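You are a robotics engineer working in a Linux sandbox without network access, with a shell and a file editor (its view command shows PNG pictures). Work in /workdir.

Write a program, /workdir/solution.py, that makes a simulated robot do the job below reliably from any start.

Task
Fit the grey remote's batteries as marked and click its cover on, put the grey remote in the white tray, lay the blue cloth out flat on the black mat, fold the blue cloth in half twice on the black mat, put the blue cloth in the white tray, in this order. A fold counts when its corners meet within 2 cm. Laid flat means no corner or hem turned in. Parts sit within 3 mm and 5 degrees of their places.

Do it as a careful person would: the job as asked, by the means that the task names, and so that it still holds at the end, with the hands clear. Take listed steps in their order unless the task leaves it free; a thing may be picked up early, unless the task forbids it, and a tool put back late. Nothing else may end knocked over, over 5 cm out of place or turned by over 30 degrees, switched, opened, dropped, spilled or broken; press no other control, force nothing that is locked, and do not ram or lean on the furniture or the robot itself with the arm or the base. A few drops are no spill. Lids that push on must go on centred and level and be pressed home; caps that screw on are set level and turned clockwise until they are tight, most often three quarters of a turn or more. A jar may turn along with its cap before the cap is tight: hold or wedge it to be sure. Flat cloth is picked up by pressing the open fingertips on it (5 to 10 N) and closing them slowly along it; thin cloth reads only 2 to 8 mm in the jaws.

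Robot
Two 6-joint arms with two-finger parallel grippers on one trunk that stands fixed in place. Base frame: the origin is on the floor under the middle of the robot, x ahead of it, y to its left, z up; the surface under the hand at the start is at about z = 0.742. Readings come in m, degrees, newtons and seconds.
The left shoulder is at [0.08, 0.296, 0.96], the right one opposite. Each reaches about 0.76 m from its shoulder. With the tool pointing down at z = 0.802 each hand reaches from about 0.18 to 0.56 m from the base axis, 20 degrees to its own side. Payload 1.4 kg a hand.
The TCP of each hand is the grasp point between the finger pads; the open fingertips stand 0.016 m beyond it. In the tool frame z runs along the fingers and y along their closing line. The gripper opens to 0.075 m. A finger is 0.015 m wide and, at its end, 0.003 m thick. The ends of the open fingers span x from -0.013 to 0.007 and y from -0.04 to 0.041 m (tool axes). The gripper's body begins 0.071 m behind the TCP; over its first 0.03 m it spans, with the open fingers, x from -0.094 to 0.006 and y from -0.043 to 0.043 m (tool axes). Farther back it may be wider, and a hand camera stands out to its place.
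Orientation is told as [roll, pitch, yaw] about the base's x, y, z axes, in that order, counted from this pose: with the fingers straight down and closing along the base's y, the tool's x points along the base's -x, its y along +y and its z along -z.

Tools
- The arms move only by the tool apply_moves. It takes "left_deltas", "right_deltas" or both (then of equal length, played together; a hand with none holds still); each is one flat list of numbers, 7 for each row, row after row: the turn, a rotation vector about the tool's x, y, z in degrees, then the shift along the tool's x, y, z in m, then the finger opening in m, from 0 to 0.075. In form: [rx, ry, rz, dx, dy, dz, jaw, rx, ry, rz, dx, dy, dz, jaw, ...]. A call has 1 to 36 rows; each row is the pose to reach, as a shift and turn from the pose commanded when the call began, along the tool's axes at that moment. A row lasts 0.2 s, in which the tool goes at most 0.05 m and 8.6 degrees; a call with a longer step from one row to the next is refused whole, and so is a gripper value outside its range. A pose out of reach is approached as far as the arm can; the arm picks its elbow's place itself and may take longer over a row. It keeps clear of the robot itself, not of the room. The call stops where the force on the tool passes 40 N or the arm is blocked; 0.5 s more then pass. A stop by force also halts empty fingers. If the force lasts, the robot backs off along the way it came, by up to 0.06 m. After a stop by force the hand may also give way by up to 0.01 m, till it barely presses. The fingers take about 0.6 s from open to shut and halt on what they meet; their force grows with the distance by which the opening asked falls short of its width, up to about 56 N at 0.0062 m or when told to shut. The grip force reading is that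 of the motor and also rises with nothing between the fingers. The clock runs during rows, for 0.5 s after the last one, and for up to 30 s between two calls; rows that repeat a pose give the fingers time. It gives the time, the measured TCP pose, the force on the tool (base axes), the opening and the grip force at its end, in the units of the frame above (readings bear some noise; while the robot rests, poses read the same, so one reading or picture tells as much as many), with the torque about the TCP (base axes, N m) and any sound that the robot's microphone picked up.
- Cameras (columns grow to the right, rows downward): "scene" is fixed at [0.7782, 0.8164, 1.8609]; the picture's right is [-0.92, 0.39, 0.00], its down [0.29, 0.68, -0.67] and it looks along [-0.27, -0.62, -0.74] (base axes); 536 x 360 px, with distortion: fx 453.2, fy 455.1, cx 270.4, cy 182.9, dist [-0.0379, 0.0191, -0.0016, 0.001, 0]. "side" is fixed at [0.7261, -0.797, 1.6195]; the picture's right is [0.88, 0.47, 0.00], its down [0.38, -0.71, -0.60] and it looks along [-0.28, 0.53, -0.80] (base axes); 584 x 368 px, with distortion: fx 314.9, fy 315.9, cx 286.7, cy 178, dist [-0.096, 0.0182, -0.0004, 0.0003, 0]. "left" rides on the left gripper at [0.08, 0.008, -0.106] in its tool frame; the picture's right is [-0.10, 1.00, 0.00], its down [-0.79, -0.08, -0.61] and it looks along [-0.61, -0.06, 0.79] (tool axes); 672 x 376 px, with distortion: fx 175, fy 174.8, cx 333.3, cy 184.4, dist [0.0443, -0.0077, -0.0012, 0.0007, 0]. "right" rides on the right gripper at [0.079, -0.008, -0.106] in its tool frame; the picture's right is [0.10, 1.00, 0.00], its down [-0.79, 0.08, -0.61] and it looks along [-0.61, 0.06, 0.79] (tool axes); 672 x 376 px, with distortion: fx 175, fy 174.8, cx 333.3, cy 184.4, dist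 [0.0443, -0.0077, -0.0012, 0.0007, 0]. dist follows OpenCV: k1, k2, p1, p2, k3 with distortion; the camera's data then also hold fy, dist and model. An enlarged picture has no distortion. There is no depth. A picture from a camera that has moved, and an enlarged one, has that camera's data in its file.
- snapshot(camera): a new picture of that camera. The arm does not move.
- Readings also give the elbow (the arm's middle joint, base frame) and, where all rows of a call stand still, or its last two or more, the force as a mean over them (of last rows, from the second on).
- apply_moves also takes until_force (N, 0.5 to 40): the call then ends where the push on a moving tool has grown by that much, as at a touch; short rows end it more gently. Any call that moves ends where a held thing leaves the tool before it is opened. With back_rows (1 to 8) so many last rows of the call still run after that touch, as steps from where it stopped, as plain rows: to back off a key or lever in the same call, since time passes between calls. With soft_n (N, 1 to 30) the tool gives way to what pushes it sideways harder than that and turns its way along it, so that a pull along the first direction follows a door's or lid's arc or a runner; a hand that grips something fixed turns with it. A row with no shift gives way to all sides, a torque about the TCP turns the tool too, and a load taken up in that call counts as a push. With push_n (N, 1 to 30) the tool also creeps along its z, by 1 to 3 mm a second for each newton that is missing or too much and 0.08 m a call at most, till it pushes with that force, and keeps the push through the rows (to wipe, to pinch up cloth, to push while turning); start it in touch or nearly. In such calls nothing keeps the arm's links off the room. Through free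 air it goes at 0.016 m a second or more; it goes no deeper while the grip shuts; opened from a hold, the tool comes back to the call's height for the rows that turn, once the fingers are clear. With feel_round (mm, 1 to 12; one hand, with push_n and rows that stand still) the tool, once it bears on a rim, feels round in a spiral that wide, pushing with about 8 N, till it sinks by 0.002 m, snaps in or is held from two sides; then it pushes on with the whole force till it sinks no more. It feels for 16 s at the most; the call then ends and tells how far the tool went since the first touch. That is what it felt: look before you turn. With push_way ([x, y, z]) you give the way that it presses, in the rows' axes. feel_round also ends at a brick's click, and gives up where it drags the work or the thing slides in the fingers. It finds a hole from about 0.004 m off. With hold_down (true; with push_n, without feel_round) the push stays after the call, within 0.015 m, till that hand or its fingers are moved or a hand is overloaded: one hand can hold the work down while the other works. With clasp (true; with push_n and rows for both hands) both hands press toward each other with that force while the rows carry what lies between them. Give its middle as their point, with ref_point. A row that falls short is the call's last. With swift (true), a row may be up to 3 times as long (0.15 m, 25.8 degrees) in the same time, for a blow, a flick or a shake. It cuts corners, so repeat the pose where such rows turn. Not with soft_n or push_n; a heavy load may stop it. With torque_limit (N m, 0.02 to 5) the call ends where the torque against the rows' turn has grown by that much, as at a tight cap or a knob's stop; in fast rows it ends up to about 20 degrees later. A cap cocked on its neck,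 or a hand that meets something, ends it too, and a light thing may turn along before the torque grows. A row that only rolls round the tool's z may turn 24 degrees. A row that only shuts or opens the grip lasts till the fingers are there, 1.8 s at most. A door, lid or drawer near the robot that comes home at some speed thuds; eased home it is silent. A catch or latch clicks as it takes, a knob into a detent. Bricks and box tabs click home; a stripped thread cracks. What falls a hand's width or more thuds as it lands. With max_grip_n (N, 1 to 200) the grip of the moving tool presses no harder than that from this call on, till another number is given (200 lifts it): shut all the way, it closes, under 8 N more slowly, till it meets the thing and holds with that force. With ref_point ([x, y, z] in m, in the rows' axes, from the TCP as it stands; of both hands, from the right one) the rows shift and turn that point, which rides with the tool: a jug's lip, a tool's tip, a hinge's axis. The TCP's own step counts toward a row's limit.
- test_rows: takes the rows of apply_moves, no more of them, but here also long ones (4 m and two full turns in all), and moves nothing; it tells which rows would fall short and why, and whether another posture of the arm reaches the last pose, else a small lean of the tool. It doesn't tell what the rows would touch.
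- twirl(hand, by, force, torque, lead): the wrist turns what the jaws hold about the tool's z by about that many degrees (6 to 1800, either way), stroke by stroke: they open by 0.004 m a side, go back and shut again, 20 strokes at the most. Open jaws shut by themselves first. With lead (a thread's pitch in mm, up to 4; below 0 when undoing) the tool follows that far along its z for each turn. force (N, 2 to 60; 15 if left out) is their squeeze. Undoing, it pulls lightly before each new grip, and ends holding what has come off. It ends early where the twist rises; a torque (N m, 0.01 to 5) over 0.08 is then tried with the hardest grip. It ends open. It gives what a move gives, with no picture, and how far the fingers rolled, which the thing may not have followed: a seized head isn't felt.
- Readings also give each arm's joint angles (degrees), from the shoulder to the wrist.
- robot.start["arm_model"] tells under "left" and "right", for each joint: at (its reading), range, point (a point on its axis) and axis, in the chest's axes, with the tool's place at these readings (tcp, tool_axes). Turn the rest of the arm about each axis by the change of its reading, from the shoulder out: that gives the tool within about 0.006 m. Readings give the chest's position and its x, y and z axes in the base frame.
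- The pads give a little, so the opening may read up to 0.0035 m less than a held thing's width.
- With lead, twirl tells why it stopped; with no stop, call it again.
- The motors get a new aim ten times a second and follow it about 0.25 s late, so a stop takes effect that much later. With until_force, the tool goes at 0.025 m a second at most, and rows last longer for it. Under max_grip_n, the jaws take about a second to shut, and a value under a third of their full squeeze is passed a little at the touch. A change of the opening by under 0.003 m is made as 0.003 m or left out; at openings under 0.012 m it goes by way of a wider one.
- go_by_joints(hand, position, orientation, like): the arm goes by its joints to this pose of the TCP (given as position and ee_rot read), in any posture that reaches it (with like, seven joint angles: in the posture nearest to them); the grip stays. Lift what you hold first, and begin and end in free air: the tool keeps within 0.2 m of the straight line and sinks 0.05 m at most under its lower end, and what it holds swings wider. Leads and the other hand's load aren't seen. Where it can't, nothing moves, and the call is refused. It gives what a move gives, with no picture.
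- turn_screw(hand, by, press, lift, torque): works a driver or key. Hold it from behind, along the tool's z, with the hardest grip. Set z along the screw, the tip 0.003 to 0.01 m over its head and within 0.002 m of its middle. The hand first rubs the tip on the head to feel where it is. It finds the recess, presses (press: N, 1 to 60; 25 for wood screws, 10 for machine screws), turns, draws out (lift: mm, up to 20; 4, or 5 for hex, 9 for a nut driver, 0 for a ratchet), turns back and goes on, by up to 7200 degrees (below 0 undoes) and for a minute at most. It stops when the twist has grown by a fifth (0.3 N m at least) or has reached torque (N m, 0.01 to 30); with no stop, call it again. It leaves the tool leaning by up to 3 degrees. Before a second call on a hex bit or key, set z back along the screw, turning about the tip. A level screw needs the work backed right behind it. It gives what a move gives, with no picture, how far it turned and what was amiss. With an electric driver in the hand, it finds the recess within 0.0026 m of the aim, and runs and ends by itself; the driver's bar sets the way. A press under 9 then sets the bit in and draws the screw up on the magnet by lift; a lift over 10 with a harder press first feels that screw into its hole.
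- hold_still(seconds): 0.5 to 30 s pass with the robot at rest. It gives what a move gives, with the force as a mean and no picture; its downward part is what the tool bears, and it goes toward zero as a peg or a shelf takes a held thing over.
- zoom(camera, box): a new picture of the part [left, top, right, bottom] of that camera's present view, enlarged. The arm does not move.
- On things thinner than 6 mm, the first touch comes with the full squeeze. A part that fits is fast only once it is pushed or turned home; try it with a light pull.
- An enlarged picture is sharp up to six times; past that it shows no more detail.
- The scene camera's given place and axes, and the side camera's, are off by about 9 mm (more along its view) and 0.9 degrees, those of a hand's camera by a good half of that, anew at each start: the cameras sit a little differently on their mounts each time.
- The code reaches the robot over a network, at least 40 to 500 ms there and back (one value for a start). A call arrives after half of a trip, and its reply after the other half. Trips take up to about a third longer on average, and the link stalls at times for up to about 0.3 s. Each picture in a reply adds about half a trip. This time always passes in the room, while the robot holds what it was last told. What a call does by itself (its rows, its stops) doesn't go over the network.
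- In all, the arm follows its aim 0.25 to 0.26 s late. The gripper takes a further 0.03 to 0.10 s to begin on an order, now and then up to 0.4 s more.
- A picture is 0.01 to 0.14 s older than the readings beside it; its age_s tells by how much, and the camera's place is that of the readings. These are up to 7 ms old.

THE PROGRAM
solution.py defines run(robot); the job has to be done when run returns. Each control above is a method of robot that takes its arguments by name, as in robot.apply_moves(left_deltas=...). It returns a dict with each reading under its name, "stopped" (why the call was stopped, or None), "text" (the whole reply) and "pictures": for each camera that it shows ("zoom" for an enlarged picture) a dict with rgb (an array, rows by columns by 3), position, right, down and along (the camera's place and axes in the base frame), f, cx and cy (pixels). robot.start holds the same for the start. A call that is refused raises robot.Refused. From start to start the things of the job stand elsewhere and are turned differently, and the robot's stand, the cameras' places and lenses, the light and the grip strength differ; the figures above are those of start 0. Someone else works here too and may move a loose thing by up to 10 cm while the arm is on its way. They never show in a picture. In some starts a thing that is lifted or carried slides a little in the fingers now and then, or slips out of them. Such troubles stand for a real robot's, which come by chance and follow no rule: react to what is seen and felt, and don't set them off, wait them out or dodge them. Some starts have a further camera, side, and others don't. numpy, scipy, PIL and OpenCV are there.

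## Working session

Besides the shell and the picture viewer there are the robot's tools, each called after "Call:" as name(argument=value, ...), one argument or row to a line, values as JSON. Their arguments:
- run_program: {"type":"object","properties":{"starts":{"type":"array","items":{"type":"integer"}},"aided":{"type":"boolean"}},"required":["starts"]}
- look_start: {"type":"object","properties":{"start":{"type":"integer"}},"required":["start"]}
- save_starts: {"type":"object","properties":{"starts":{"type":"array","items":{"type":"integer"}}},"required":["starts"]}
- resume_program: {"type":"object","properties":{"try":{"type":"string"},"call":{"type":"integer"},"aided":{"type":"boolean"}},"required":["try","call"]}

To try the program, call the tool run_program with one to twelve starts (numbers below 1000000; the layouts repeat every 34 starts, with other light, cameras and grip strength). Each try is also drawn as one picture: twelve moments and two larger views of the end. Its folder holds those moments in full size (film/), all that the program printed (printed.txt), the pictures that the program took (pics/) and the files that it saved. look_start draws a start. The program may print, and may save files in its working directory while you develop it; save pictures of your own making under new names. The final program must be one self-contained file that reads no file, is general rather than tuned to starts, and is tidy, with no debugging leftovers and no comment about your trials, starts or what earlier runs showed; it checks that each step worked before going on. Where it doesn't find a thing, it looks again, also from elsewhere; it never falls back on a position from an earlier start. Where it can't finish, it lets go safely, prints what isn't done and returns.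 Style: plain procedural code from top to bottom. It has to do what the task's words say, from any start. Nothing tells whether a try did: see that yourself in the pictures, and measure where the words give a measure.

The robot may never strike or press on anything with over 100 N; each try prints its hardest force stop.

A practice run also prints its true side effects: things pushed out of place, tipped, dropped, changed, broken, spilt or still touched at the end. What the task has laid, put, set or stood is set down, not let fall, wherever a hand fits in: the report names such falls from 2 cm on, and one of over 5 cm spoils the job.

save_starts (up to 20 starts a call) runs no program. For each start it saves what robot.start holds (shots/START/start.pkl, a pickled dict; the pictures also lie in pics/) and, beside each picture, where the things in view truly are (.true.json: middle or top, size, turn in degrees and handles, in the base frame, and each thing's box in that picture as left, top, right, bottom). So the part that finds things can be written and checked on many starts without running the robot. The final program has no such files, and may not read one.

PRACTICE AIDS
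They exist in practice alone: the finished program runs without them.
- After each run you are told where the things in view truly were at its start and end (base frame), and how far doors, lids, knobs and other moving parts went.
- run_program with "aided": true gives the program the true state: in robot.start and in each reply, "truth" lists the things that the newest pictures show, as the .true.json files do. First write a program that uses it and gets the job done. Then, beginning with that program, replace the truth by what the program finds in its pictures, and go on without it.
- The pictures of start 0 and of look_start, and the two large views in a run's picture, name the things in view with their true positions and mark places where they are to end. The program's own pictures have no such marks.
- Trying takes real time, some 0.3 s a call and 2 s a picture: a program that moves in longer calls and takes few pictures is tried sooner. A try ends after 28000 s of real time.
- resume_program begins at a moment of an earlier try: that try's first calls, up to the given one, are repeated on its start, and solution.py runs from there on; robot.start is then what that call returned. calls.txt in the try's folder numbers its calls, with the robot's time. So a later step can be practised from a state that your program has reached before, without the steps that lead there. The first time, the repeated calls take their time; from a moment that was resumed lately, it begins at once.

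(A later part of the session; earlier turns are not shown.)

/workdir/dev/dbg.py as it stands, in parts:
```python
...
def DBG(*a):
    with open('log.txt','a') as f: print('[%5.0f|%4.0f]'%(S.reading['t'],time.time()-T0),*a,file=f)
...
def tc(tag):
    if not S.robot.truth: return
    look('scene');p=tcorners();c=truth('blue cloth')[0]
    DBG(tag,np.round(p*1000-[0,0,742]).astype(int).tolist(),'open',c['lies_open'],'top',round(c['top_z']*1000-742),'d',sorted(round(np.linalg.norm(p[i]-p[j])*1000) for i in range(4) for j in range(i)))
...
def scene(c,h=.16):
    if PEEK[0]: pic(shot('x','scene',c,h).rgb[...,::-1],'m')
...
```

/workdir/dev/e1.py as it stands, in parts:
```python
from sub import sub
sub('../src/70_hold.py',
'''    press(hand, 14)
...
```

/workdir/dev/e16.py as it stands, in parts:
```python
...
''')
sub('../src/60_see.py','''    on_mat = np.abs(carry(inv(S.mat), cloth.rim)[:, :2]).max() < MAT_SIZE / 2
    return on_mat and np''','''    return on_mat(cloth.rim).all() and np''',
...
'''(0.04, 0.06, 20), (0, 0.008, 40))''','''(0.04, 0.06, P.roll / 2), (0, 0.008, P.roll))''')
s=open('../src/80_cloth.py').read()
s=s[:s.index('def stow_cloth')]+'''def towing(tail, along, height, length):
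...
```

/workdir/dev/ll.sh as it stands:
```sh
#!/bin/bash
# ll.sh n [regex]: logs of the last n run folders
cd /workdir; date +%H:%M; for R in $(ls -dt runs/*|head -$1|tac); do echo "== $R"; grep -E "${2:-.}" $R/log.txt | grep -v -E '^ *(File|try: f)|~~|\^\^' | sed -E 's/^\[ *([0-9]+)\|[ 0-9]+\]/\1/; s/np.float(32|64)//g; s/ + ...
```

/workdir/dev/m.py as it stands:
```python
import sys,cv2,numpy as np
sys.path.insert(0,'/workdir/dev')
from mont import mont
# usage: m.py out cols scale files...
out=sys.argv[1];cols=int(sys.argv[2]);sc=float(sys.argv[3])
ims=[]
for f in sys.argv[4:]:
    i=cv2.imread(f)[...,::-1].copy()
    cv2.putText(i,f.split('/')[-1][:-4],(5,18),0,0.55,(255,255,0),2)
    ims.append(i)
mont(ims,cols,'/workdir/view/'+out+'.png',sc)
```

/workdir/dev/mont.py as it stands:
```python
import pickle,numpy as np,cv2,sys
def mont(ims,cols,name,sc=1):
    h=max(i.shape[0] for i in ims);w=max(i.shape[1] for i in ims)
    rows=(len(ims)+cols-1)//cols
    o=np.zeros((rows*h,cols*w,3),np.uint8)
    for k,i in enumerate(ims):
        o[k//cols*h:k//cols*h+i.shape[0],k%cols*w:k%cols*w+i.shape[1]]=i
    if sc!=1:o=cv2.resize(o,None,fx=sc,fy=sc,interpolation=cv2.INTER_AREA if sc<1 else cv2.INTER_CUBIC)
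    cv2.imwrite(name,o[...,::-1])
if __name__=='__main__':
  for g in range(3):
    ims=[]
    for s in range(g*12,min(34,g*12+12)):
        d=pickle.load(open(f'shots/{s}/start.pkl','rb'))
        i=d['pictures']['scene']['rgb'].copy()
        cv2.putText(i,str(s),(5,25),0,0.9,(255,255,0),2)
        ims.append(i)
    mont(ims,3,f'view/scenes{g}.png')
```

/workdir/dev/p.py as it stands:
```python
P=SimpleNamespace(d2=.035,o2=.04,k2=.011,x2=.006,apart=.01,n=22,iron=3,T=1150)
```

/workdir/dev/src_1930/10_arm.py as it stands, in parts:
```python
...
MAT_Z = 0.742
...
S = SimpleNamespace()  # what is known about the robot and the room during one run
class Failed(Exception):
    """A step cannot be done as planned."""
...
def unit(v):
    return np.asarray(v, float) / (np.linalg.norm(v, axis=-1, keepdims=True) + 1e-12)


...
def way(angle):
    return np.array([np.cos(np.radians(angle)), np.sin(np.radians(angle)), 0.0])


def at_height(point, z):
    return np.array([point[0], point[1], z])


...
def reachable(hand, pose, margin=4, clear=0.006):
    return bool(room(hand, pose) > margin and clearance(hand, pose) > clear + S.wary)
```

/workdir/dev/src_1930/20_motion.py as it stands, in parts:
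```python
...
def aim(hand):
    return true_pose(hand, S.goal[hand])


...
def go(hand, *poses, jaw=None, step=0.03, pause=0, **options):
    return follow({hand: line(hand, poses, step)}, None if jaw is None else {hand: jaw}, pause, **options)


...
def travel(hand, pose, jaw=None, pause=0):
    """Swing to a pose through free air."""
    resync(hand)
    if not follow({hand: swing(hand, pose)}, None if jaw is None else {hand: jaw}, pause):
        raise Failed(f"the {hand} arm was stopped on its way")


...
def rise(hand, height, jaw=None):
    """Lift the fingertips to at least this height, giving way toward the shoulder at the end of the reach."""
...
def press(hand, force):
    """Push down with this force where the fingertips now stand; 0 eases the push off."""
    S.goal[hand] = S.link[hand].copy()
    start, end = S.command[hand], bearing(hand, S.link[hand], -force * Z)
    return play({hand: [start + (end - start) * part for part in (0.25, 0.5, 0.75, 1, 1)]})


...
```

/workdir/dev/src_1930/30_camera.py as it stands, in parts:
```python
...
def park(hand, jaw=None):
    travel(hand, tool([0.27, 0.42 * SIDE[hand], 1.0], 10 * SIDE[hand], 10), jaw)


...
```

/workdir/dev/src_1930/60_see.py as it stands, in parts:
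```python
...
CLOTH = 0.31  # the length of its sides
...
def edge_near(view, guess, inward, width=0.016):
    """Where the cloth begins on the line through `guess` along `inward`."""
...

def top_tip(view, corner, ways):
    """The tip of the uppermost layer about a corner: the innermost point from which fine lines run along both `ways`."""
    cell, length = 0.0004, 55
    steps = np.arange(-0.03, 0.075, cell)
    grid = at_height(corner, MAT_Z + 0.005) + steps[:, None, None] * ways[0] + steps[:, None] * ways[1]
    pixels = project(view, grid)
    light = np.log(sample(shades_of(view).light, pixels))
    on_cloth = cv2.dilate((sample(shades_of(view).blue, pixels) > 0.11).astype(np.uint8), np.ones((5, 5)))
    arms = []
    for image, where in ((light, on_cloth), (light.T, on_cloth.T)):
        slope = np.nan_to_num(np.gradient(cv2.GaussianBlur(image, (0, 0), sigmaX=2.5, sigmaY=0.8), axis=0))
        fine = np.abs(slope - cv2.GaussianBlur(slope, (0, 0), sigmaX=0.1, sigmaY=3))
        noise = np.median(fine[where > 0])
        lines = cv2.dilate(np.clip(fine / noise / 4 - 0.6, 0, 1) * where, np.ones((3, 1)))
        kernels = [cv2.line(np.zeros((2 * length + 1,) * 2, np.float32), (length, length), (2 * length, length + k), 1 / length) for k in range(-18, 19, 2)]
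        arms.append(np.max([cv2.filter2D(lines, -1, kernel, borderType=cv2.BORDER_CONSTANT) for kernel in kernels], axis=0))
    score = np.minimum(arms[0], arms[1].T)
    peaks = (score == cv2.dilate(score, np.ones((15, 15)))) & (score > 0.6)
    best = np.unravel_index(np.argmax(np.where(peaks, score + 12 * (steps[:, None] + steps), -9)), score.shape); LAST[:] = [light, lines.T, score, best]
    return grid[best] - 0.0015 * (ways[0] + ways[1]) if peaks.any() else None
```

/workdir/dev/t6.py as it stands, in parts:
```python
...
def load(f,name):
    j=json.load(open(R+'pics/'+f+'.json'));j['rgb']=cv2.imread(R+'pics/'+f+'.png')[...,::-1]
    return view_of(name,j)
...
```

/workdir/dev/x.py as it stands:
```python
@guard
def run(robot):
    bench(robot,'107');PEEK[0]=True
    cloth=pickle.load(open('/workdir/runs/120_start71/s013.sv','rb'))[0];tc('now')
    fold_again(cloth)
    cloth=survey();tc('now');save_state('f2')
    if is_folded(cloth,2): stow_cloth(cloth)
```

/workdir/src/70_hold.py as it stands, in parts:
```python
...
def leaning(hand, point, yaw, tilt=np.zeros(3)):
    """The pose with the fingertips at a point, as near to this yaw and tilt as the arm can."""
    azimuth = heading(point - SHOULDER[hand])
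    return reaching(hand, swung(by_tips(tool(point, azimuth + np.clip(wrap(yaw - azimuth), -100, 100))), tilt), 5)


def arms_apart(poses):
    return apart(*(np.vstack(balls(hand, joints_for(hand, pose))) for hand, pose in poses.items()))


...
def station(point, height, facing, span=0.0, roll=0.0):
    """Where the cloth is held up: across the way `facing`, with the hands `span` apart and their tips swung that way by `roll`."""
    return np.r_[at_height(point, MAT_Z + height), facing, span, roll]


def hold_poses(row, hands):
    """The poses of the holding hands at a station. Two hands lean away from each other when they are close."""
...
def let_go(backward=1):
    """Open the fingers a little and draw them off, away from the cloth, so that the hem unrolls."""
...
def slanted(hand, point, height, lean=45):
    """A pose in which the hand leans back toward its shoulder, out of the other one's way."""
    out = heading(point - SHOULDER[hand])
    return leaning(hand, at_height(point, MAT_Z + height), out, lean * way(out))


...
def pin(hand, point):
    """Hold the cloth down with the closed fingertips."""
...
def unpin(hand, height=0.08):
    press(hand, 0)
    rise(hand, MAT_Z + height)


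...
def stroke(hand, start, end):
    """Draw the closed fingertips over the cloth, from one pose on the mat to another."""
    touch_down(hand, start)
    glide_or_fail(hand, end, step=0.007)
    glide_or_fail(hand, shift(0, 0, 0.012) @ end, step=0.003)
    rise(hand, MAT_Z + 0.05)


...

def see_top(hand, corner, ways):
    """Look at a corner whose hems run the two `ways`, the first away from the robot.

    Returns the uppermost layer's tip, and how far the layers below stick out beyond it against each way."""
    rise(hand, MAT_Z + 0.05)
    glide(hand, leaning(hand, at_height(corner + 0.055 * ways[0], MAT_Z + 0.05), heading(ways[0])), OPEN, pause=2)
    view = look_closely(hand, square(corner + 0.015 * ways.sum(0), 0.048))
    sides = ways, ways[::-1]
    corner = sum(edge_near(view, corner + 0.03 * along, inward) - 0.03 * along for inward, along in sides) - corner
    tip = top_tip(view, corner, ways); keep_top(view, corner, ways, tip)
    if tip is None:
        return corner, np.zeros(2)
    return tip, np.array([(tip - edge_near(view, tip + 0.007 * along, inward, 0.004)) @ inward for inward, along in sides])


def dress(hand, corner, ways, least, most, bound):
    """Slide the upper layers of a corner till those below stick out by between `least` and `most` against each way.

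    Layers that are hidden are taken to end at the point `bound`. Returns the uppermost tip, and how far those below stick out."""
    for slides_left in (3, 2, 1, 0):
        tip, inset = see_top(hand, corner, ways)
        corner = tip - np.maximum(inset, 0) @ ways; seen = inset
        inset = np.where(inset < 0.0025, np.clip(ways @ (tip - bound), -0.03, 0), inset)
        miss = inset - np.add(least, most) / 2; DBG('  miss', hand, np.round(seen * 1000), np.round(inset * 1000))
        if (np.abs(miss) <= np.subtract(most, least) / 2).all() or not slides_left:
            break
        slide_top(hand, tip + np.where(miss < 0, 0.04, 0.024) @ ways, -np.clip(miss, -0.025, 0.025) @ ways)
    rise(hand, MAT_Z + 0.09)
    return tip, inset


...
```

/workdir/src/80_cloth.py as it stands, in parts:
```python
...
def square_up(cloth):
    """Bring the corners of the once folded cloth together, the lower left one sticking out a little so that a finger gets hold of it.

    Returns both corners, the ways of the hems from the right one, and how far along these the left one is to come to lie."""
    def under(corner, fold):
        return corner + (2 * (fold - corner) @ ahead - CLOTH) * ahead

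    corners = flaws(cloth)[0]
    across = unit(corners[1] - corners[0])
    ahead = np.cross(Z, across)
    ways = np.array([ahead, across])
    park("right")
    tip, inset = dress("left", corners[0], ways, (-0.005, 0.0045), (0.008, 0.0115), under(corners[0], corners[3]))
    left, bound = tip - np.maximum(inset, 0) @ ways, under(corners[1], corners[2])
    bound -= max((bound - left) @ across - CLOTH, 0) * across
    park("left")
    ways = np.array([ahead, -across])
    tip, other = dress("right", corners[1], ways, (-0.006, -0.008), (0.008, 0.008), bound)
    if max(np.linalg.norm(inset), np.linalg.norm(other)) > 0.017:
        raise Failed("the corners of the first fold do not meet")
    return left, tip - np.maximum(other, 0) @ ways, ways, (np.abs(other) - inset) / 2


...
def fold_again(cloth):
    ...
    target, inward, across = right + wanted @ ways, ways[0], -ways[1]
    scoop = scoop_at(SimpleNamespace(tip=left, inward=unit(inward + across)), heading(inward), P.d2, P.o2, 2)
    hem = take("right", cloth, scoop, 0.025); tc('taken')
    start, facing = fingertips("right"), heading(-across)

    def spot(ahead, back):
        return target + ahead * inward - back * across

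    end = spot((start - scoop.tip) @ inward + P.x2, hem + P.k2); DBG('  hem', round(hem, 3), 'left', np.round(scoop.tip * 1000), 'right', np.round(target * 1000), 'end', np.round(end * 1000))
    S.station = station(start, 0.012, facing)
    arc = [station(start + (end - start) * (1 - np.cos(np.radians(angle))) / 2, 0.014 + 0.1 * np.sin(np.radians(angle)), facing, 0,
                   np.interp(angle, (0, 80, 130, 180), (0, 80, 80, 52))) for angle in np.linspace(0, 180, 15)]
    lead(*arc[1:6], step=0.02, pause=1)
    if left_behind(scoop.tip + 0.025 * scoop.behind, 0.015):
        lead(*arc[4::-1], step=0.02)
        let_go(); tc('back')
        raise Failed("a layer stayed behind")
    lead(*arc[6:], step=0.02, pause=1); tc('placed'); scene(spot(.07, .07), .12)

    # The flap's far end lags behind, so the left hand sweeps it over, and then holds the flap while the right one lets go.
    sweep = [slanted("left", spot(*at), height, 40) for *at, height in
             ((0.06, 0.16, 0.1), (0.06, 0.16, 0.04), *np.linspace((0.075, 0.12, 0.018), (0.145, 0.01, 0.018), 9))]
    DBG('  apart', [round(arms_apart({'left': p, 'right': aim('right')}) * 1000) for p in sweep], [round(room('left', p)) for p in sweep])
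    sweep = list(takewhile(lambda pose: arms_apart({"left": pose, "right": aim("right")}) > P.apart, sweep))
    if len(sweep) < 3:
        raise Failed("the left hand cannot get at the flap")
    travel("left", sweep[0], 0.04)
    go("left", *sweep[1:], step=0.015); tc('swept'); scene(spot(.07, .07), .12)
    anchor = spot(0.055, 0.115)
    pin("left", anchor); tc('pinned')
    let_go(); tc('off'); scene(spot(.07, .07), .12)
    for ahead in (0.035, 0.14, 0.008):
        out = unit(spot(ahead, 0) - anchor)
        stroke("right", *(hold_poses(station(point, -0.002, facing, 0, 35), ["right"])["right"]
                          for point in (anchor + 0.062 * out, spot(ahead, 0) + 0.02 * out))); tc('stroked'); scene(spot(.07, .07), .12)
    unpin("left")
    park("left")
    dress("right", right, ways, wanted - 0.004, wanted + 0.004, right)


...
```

View /workdir/view/out.png

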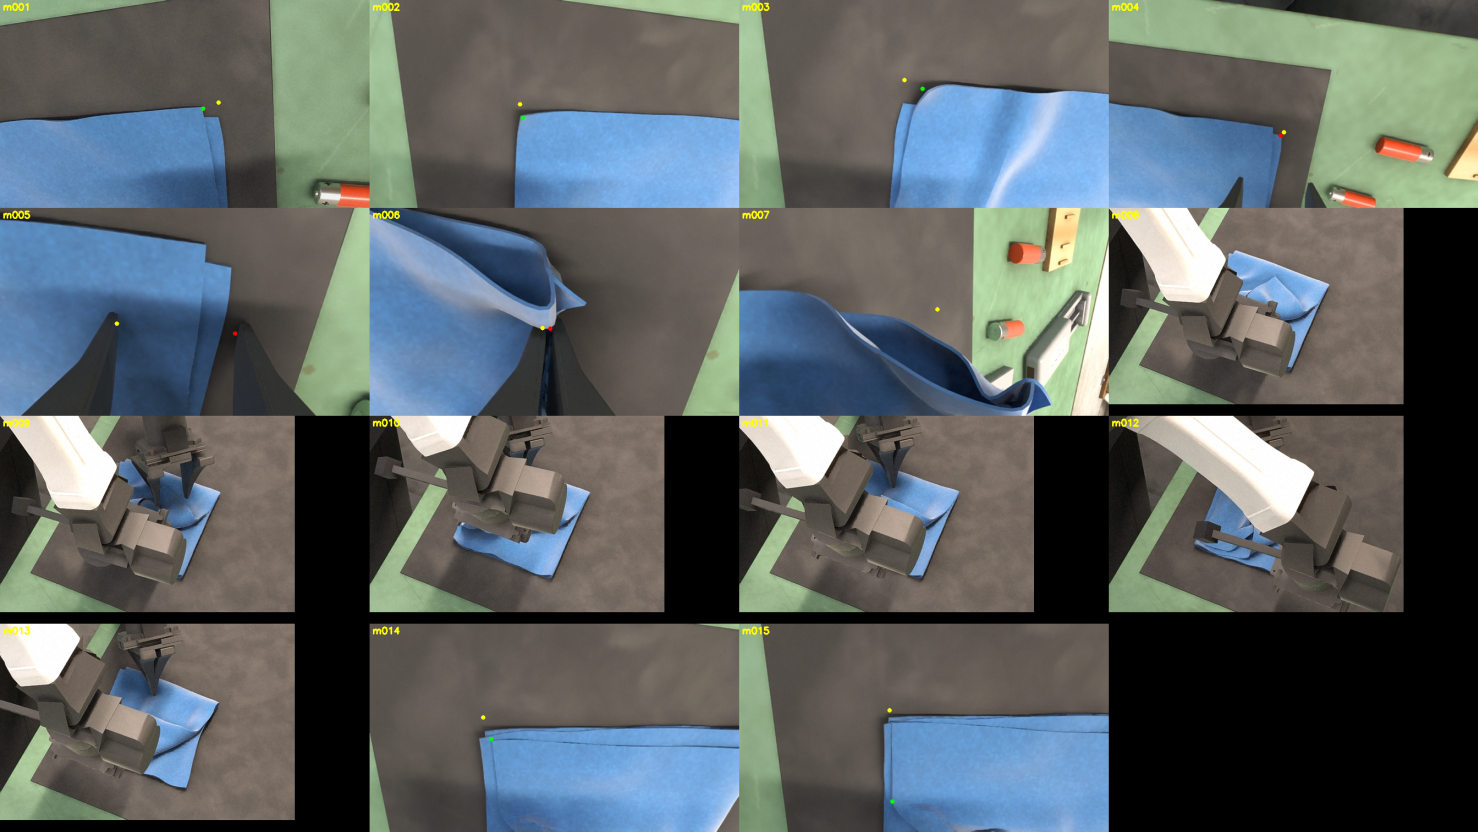

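```bash
cd /workdir; ls runs/134_start71/film runs/133_start71/s*.png runs/127_start71/s*.png; python3 dev/m.py out 3 1.0 runs/134_start71/m008.png runs/134_start71/m009.png runs/134_start71/m011.png runs/134_start71/m013.png runs/133_start71/s*.png runs/127_start71/s*.png; grep apart runs/134_start71/log.txt runs/133_start71/log.txt runs/127_start71/log.txt | cut -c1-220
```

```text
runs/127_start71/s014.png
runs/133_start71/s021.png

runs/134_start71/film:
00_466s.png
01_466s.png
02_474s.png
03_492s.png
04_518s.png
05_526s.png
06_534s.png
07_545s.png
08_565s.png
09_586s.png
10_597s.png
11_600s.png
runs/134_start71/log.txt:[  526| 143]   apart [111, 85, 39, 26, 14, 6, 2, -11, -17, -12, -18] [66, 62, 73, 70, 65, 59, 53, 46, 38, 29, 18]
runs/133_start71/log.txt:[  583| 167]   apart [106, 79, 35, 21, 10, 3, -3, -16, -21, -18, -23] [68, 64, 72, 67, 61, 55, 49, 41, 33, 23, 9]
runs/127_start71/log.txt:[  504|  74]   apart [113, 87, 40, 27, 16, 9, 3, -10, -15, -9, -16] [69, 65, 71, 66, 60, 54, 47, 40, 31, 21, 6]
```

View /workdir/view/out.png

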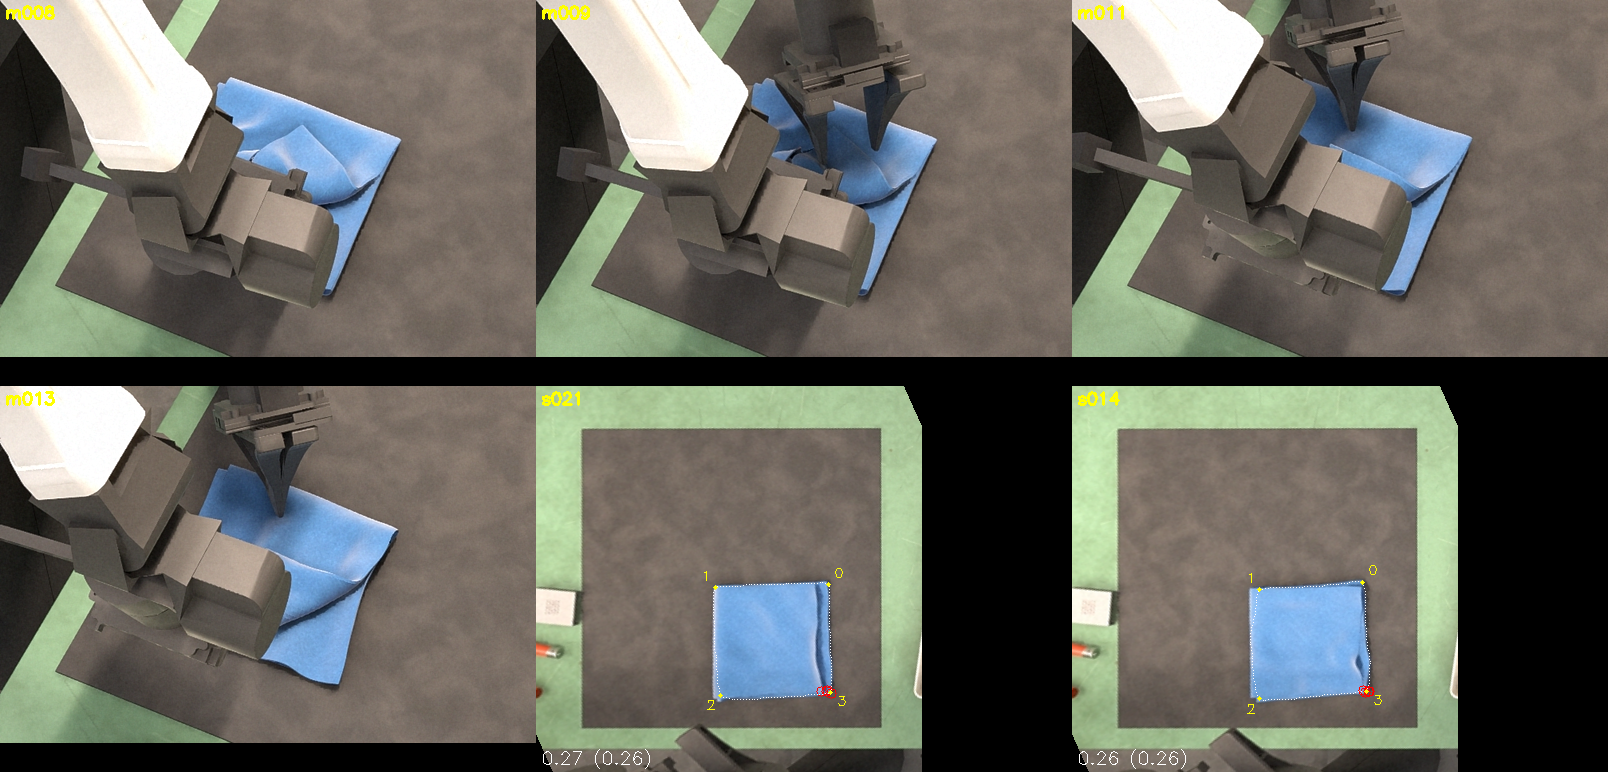

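```bash
cd /workdir; cat > dev/t23.py <<'E'
exec(open('/workdir/dev/hd.py').read())
S.__dict__.update(pickle.load(open('/workdir/runs/107_start71/stowed.pkl','rb')));S.wary=0
pts=((0.06, 0.17, 0.04), *np.linspace((0.075, 0.125, 0.016), (0.15, 0.0, 0.016), 6))
res={}
for yaw in (-90,-60,-45,-20,0,20,40):
  for lh in (-110,-90,-70,-45):
    for lean in (30,40,50,60):
      w=[]
      for x0,yc in((.33,-.06),(.33,-.16),(.37,-.16),(.37,-.01),(.33,-.01)):
        target=np.array([x0,yc-.155,MAT_Z]);spot=lambda a,b:target+a*X+b*Y
        R=hold_poses(station(spot(.03,.045),.014,90,0,52),['right'])['right']
        ps=[leaning('left',at_height(spot(a,b),MAT_Z+h),yaw,lean*way(lh)) for a,b,h in pts]
        w.append([(arms_apart({'left':p,'right':R}) if reachable('left',p,clear=.015) else -1) for p in ps])
      w=np.array(w);res[yaw,lh,lean]=w
for k in sorted(res,key=lambda k:-np.minimum(res[k],.04).clip(-.05).mean())[:14]: print(k,np.round(res[k].min(0)*1000),np.round(res[k].min(1)*1000))
E
OMP_NUM_THREADS=1 python3 dev/t23.py; grep -n "def reachable" -B1 -A12 src/10_arm.py; grep -n "def balls" -A28 src/10_arm.py
```

```text
(20, -70, 40) [  120.    71.    46.    25.    16. -1000. -1000.] [   10. -1000. -1000.     9.     8.]
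(20, -70, 50) [  128.    79.    53.    31. -1000. -1000. -1000.] [   19. -1000. -1000.    18.    19.]
(20, -90, 30) [  112.    64.    41.    25. -1000. -1000. -1000.] [   19. -1000. -1000.    19.    20.]
(20, -70, 30) [  112.    62.    38.    19.    14. -1000. -1000.] [    5. -1000. -1000.     3.     3.]
(0, -70, 40) [  118.    70.    43.    20.     8. -1000. -1000.] [    5. -1000. -1000.     4.     5.]
(-20, -70, 50) [  123.    74.    52.    26.     6. -1000. -1000.] [    3. -1000. -1000.     3.     3.]
(40, -45, 50) [  121.    74.    47.    23.     8. -1000. -1000.] [   -7. -1000. -1000.    -7.    -8.]
(-20, -90, 40) [  111.    67.    47.    25. -1000. -1000. -1000.] [   14. -1000. -1000.    12.    13.]
(-20, -110, 30) [   97.    58.    39.    21. -1000. -1000. -1000.] [   14. -1000. -1000.    11.    13.]
(40, -70, 30) [  115.    66.    43.    27. -1000. -1000. -1000.] [    2. -1000. -1000.    -0.    -3.]
(0, -70, 50) [  124.    78.    51.    27. -1000. -1000. -1000.] [   12. -1000. -1000.    11.    11.]
(0, -90, 30) [  112.    62.    38.    20. -1000. -1000. -1000.] [   14. -1000. -1000.    12.    13.]
(40, -45, 40) [  116.    67.    41.    19.     9. -1000. -1000.] [  -10. -1000. -1000.   -11.   -12.]
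(0, -70, 30) [  110.    61.    35.    14.     6. -1000. -1000.] [    0. -1000. -1000.    -2.     1.]
245-
246:def reachable(hand, pose, margin=4, clear=0.006):
247-    return bool(room(hand, pose) > margin and clearance(hand, pose) > clear + S.wary)
248-
249-
222:def balls(hand, q):
223-    """The hand and the links of an arm as balls: rows of centre and radius."""
224-    pose, points, _ = chain(hand, q)
225-    body = np.vstack([np.insert(box_corners((-0.078, -0.015), (-0.027, 0.027), (-0.081, -0.125)), 3, 0.021, 1),
226-                      np.insert(box_corners((-0.052, 0), (-0.024, 0.024), [-0.032]), 3, 0.014, 1),
227-                      [(0.09, 0, -0.125, 0.02), (0.05, 0, -0.135, 0.014), (-0.044, 0, -0.166, 0.045)]])
228-    joints = np.vstack([points[0] - 0.08 * Z, points[1:5]])
229-    links = np.vstack([np.linspace(a, b, count) for a, b, count in zip(joints, joints[1:], (3, 7, 7, 2))])
230-    return np.column_stack([carry(pose, body[:, :3]), body[:, 3]]), np.insert(links, 3, 0.04, 1)
231-
232-
233-def apart(a, b):
234-    return (np.linalg.norm(a[:, None, :3] - b[:, :3], axis=2) - a[:, 3:] - b[:, 3]).min()
235-
236-
237-def clearance(hand, pose):
238-    """How far the hand at a pose stays from the robot's platform, its own arm's foot and the table."""
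239-    q, gaps = joints_for(hand, pose), []
240-    for body, links in (balls(hand, q), balls(hand, q + S.errors[hand][:6])):
241-        platform = np.linalg.norm(body[:, :3] - np.clip(body[:, :3], *PLATFORM), axis=1) - body[:, 3]
242-        gaps += [platform.min(), apart(body, links[:10]), (body[:, 2] - body[:, 3]).min() - MAT_Z]
243-    return min(gaps)
244-
245-
246-def reachable(hand, pose, margin=4, clear=0.006):
247-    return bool(room(hand, pose) > margin and clearance(hand, pose) > clear + S.wary)
248-
249-
```

```bash
cd /workdir; cat > dev/rep.py <<'E'
def rep(f,a,b):
    f='/workdir/src/'+f if '/' not in f else f
    s=open(f).read();assert s.count(a)==1,(a,s.count(a));open(f,'w').write(s.replace(a,b))
def between(f,a,b,new):
    f='/workdir/src/'+f if '/' not in f else f
    s=open(f).read();i=s.index(a);j=s.index(b,i) if b else len(s);open(f,'w').write(s[:i]+new+s[j:])
E
python3 - <<'E'
import sys; sys.path.insert(0,'dev')
from rep import *
f='80_cloth.py'
between(f,"    # The flap's far end lags behind","    for ahead in (0.035",'''    # The flap's far end lags behind, so the left hand sweeps it over: part of the way first, then it holds the flap while the right one lets go.
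    sweep = [slanted("left", spot(*at), height, 40) for *at, height in
             ((0.06, 0.16, 0.1), (0.06, 0.16, 0.04), *np.linspace((0.075, 0.12, 0.017), (0.15, 0, 0.017), 9))]
    sweep = list(takewhile(lambda pose: reachable("left", pose, 1.5, 0.01), sweep)); DBG('  apart', [round(arms_apart({'left': p, 'right': aim('right')}) * 1000) for p in sweep])
    part = list(takewhile(lambda pose: arms_apart({"left": pose, "right": aim("right")}) > P.apart, sweep))
    if len(part) < 3:
        raise Failed("the left hand cannot get at the flap")
    travel("left", part[0], 0.04)
    go("left", *part[1:], step=0.015); tc('swept'); scene(spot(.07, .07), .12)
    anchor = spot(0.055, 0.115)
    pin("left", anchor); tc('pinned')
    let_go(); tc('off')
    rise("right", MAT_Z + 0.12)
    park("right"); scene(spot(.07, .07), .12)
    press("left", 0)
    go("left", slanted("left", anchor, 0.017), step=0.006)
    go("left", *sweep[2:], jaw=0.03, step=0.015); scene(spot(.07, .07), .12)
    pin("left", anchor)
''')
rep(f,"wanted - 0.004, wanted + 0.004, right)","wanted - 0.007, wanted + 0.007, right, 0.035)")
rep(f,"@ across - CLOTH, 0)","@ across - CLOTH - 0.004, 0)")
rep(f,"(-0.006, -0.008), (0.008, 0.008), bound)","(-0.008, -0.01), (0.009, 0.009), bound)")
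f='70_hold.py'
rep(f,"def see_top(hand, corner, ways):","def see_top(hand, corner, ways, reach):")
rep(f,"tip = top_tip(view, corner, ways);","tip = top_tip(view, corner, ways, reach);")
rep(f,"(tip - edge_near(view, tip + 0.007 * along, inward, 0.004)) @ inward","(tip - edge_near(view, corner + ((tip - corner) @ along + 0.007) * along, inward, 0.004)) @ inward")
rep(f,"def dress(hand, corner, ways, least, most, bound):","def dress(hand, corner, ways, least, most, bound, reach=0.055):")
rep(f,"see_top(hand, corner, ways)\n","see_top(hand, corner, ways, reach)\n")
f='60_see.py'
rep(f,"def top_tip(view, corner, ways):","def top_tip(view, corner, ways, reach):")
rep(f,"about a corner: the innermost","within reach of a corner: the innermost")
rep(f,"& (score > 0.6)","& (score > 0.6) & (np.maximum(steps[:, None], steps) < reach)")
E
sed -n '/^def fold_again/,/^def astride/p' src/80_cloth.py | tail -22; dev/b.sh src/[1-9]*.py dev/dbg.py dev/p.py dev/x.py
```

```text
        raise Failed("the left hand cannot get at the flap")
    travel("left", part[0], 0.04)
    go("left", *part[1:], step=0.015); tc('swept'); scene(spot(.07, .07), .12)
    anchor = spot(0.055, 0.115)
    pin("left", anchor); tc('pinned')
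    let_go(); tc('off')
    rise("right", MAT_Z + 0.12)
    park("right"); scene(spot(.07, .07), .12)
    press("left", 0)
    go("left", slanted("left", anchor, 0.017), step=0.006)
    go("left", *sweep[2:], jaw=0.03, step=0.015); scene(spot(.07, .07), .12)
    pin("left", anchor)
    for ahead in (0.035, 0.14, 0.008):
        out = unit(spot(ahead, 0) - anchor)
        stroke("right", *(hold_poses(station(point, -0.002, facing, 0, 35), ["right"])["right"]
                          for point in (anchor + 0.062 * out, spot(ahead, 0) + 0.02 * out))); tc('stroked'); scene(spot(.07, .07), .12)
    unpin("left")
    park("left")
    dress("right", right, ways, wanted - 0.007, wanted + 0.007, right, 0.035)


def astride(points, tip, inward):
```

```bash
cd /workdir; python3 - <<'E'
import sys; sys.path.insert(0,'dev')
from rep import *
f='80_cloth.py'
between(f,'''    anchor = spot(0.055, 0.115)\n''','''    unpin("left")\n    park("left")\n    dress''','''    pin("left", anchor); tc('pinned')
    let_go(); tc('off')
    stroke_toward(0.035)
    park("right"); scene(spot(.07, .07), .12)
    press("left", 0)
    go("left", slanted("left", anchor, 0.017), step=0.006)
    go("left", *sweep[2:], jaw=0.03, step=0.015); scene(spot(.07, .07), .12)
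    pin("left", anchor)
    stroke_toward(0.14)
    stroke_toward(0.008)
''')
rep(f,'''        return target + ahead * inward - back * across
''','''        return target + ahead * inward - back * across

    def stroke_toward(ahead):
        out = unit(spot(ahead, 0) - anchor)
        stroke("right", *(hold_poses(station(point, -0.002, facing, 0, 35), ["right"])["right"]
                          for point in (anchor + 0.062 * out, spot(ahead, 0) + 0.02 * out))); tc('stroked'); scene(spot(.07, .07), .12)
''')
rep(f,'''    end = spot((start''','''    anchor, end = spot(0.055, 0.115), spot((start''')
E
dev/b.sh src/[1-9]*.py dev/dbg.py dev/p.py dev/x.py
```

```text
(no output)
```

Call:
resume_program(
  try="120_start71",
  call=319,
  aided=true,
)

```text
start 71: the program ran to its end; ended at 715 s after 190 calls; force stops 0; side effects: none; picture: runs/135_start71/film.png
truly, at the start (base frame, m): grey remote middle [0.436, 0.326, 0.751], turned -77.0 degrees; red battery middle [0.387, 0.179, 0.747], turned -101.0 degrees; red battery middle [0.33, 0.211, 0.747], turned 83.0 degrees; battery cover middle [0.448, 0.161, 0.747], turned 85.0 degrees; white tray top [0.464, -0.469, 0.744], turned -98.0 degrees; blue cloth middle [0.659, 0.265, 0.759], its own corners [[0.579, 0.303, 0.741], [0.588, 0.209, 0.741], [0.729, 0.256, 0.741], [0.651, 0.355, 0.741]], 25% lying open; black mat top [0.486, -0.08, 0.742], turned -90.0 degrees; battery rest middle [0.319, 0.3, 0.745], turned -90.0 degrees
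truly, at the end (base frame, m): grey remote middle [0.436, 0.326, 0.751], turned -77.0 degrees; red battery middle [0.387, 0.179, 0.747], turned -101.0 degrees; red battery middle [0.33, 0.211, 0.747], turned 83.0 degrees; battery cover middle [0.448, 0.161, 0.747], turned 85.0 degrees; white tray top [0.464, -0.469, 0.744], turned -98.0 degrees; blue cloth middle [0.48, -0.451, 0.75], its own corners [[0.412, -0.529, 0.751], [0.408, -0.53, 0.745], [0.404, -0.516, 0.748], [0.403, -0.503, 0.745]], 25% lying open; black mat top [0.486, -0.08, 0.742], turned -90.0 degrees; white tray middle [0.464, -0.469, 0.752], turned -98.0 degrees; battery rest middle [0.319, 0.3, 0.745], turned -90.0 degrees; round lens middle [0.386, -0.755, 0.758], turned -90.0 degrees; round lens middle [0.336, -0.755, 0.758], turned -90.0 degrees; round lens middle [0.386, -0.795, 0.758], turned -90.0 degrees; round lens middle [0.336, -0.795, 0.758], turned -90.0 degrees; round lens middle [0.386, -0.835, 0.758], turned -90.0 degrees; round lens middle [0.336, -0.835, 0.758], turned -90.0 degrees
```

```bash
cd /workdir; W=200 dev/ll.sh 1 | grep -v -E '>>'; python3 dev/m.py out 5 0.45 runs/135_start71/m*.png
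```

```text
19:41
== runs/135_start71
466 now [[330,101,1],[324,93,1],[327,-220,12],[332,-213,1]] open 0.5 top 16 d [10,14,306,313,314,321]
473 top [2. 8.] true [[5,1,1],[-1,9,1]]
473 miss left [2. 8.] [0. 8.]
480 top [6. 2.] true [[3,1,12],[8,8,1]]
480 miss right [3. 2.] [ 3. -7.]
503 nip right 0.04 gap 0.0022 in 3 up -2 [2,3,3,4,4,4]
503 taken [[340,81,32],[329,75,29],[327,-219,13],[332,-213,1]] open 0.47 top 42 d [13,14,289,294,296,301]
503 hem 0.034 left [331. 100. 744.] right [ 329. -219. 747.] end [ 360. -175. 747.]
506 behind [0. 0. 0.02] [0. 1. 1.]
506 lifted [[342,-6,115],[331,-9,108],[328,-219,13],[332,-213,1]] open 0.39 top 115 d [14,14,230,231,237,237]
512 placed [[345,-170,36],[333,-172,31],[329,-219,16],[332,-213,1]] open 0.26 top 38 d [13,16,49,51,55,57]
512 apart [111,85,39,24,12,4,-3,-15,-16,-17,-22]
520 swept [[345,-170,35],[332,-172,30],[329,-219,16],[332,-213,1]] open 0.26 top 39 d [14,16,49,50,55,56]
527 pinned [[345,-170,36],[332,-172,31],[329,-219,16],[332,-213,1]] open 0.26 top 39 d [14,16,49,51,55,57]
530 off [[337,-197,15],[329,-215,25],[328,-220,13],[332,-214,1]] open 0.26 top 40 d [13,14,22,23,24,25]
540 stroked [[336,-204,7],[327,-220,20],[326,-222,6],[332,-214,1]] open 0.26 top 31 d [11,12,14,21,21,22]
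569 stroked [[346,-214,7],[327,-221,18],[326,-222,6],[332,-214,1]] open 0.26 top 20 d [11,12,15,19,22,23]
580 stroked [[332,-222,9],[323,-225,7],[326,-222,5],[332,-214,1]] open 0.26 top 20 d [5,7,10,11,11,15]
590 top [10. 1.] true [[9,2,9],[0,-1,7],[3,2,5],[9,10,1]]
590 miss right [10. 1.] [10. -4.]
602 slid right [-8. 4.] rest [-0. -3.]
605 slid [[326,-218,8],[323,-224,7],[326,-222,5],[332,-214,1]] open 0.26 top 19 d [4,5,7,10,11,15]
609 top [4. 6.] true [[4,6,8],[1,0,7],[4,2,5],[10,10,1]]
609 miss right [4. 7.] [4. 7.]
618 slid right [-3. -7.] rest [-1. 2.]
621 slid [[325,-222,8],[324,-224,7],[326,-222,5],[332,-214,1]] open 0.26 top 20 d [2,3,3,11,13,14]
623 top [3. 0.] true [[3,2,8],[2,0,7],[4,2,5],[10,10,1]]
623 miss right [2. 1.] [-2. -4.]
628 SURVEY 17 area 0.25 [(0,90,3),(1,92,4),(2,96,2),(3,90,2)]
628 now [[325,-222,8],[324,-224,7],[326,-222,5],[332,-214,1]] open 0.26 top 20 d [2,3,3,11,13,14]
628 STATE f2 call 122
628 rect [146. 152. 152. 141.] fill 1.10 box [ 6. 4. 5. 15.]
664 nip right 0.075 gap 0.0052 in 0 up -4 [0,0,0,0,0,0,0,0,0,0,0,0]
664 taken [[335,-221,55],[333,-222,41],[342,-205,39],[333,-214,14]] open 0.2 top 55 d [14,19,24,28,28,42]
664 depth 24
667 behind [0. 1. 0.] [1. 1. 1.]
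667 lifted [[365,-191,132],[363,-192,118],[372,-176,117],[363,-184,92]] open 0.15 top 132 d [14,18,22,27,28,41]
672 tray [ 0.4669 -0.4658 0.7413] 171.75729554640273 0.7102272727272727
680 placed [[422,-531,54],[421,-531,39],[432,-517,38],[422,-523,12]] open 0.21 top 54 d [15,18,23,28,28,43]
683 off [[420,-538,47],[417,-538,32],[427,-526,32],[418,-524,3]] open 0.23 top 47 d [15,16,20,30,32,46]
694 splayed [[409,-530,31],[401,-528,18],[412,-514,20],[399,-507,3]] open 0.25 top 31 d [15,18,20,23,26,38]
712 ironed [[415,-526,9],[411,-527,3],[407,-513,6],[406,-500,3]] open 0.25 top 26 d [7,13,15,16,27,28]
714 in tray [100. 78.] 0.21
```

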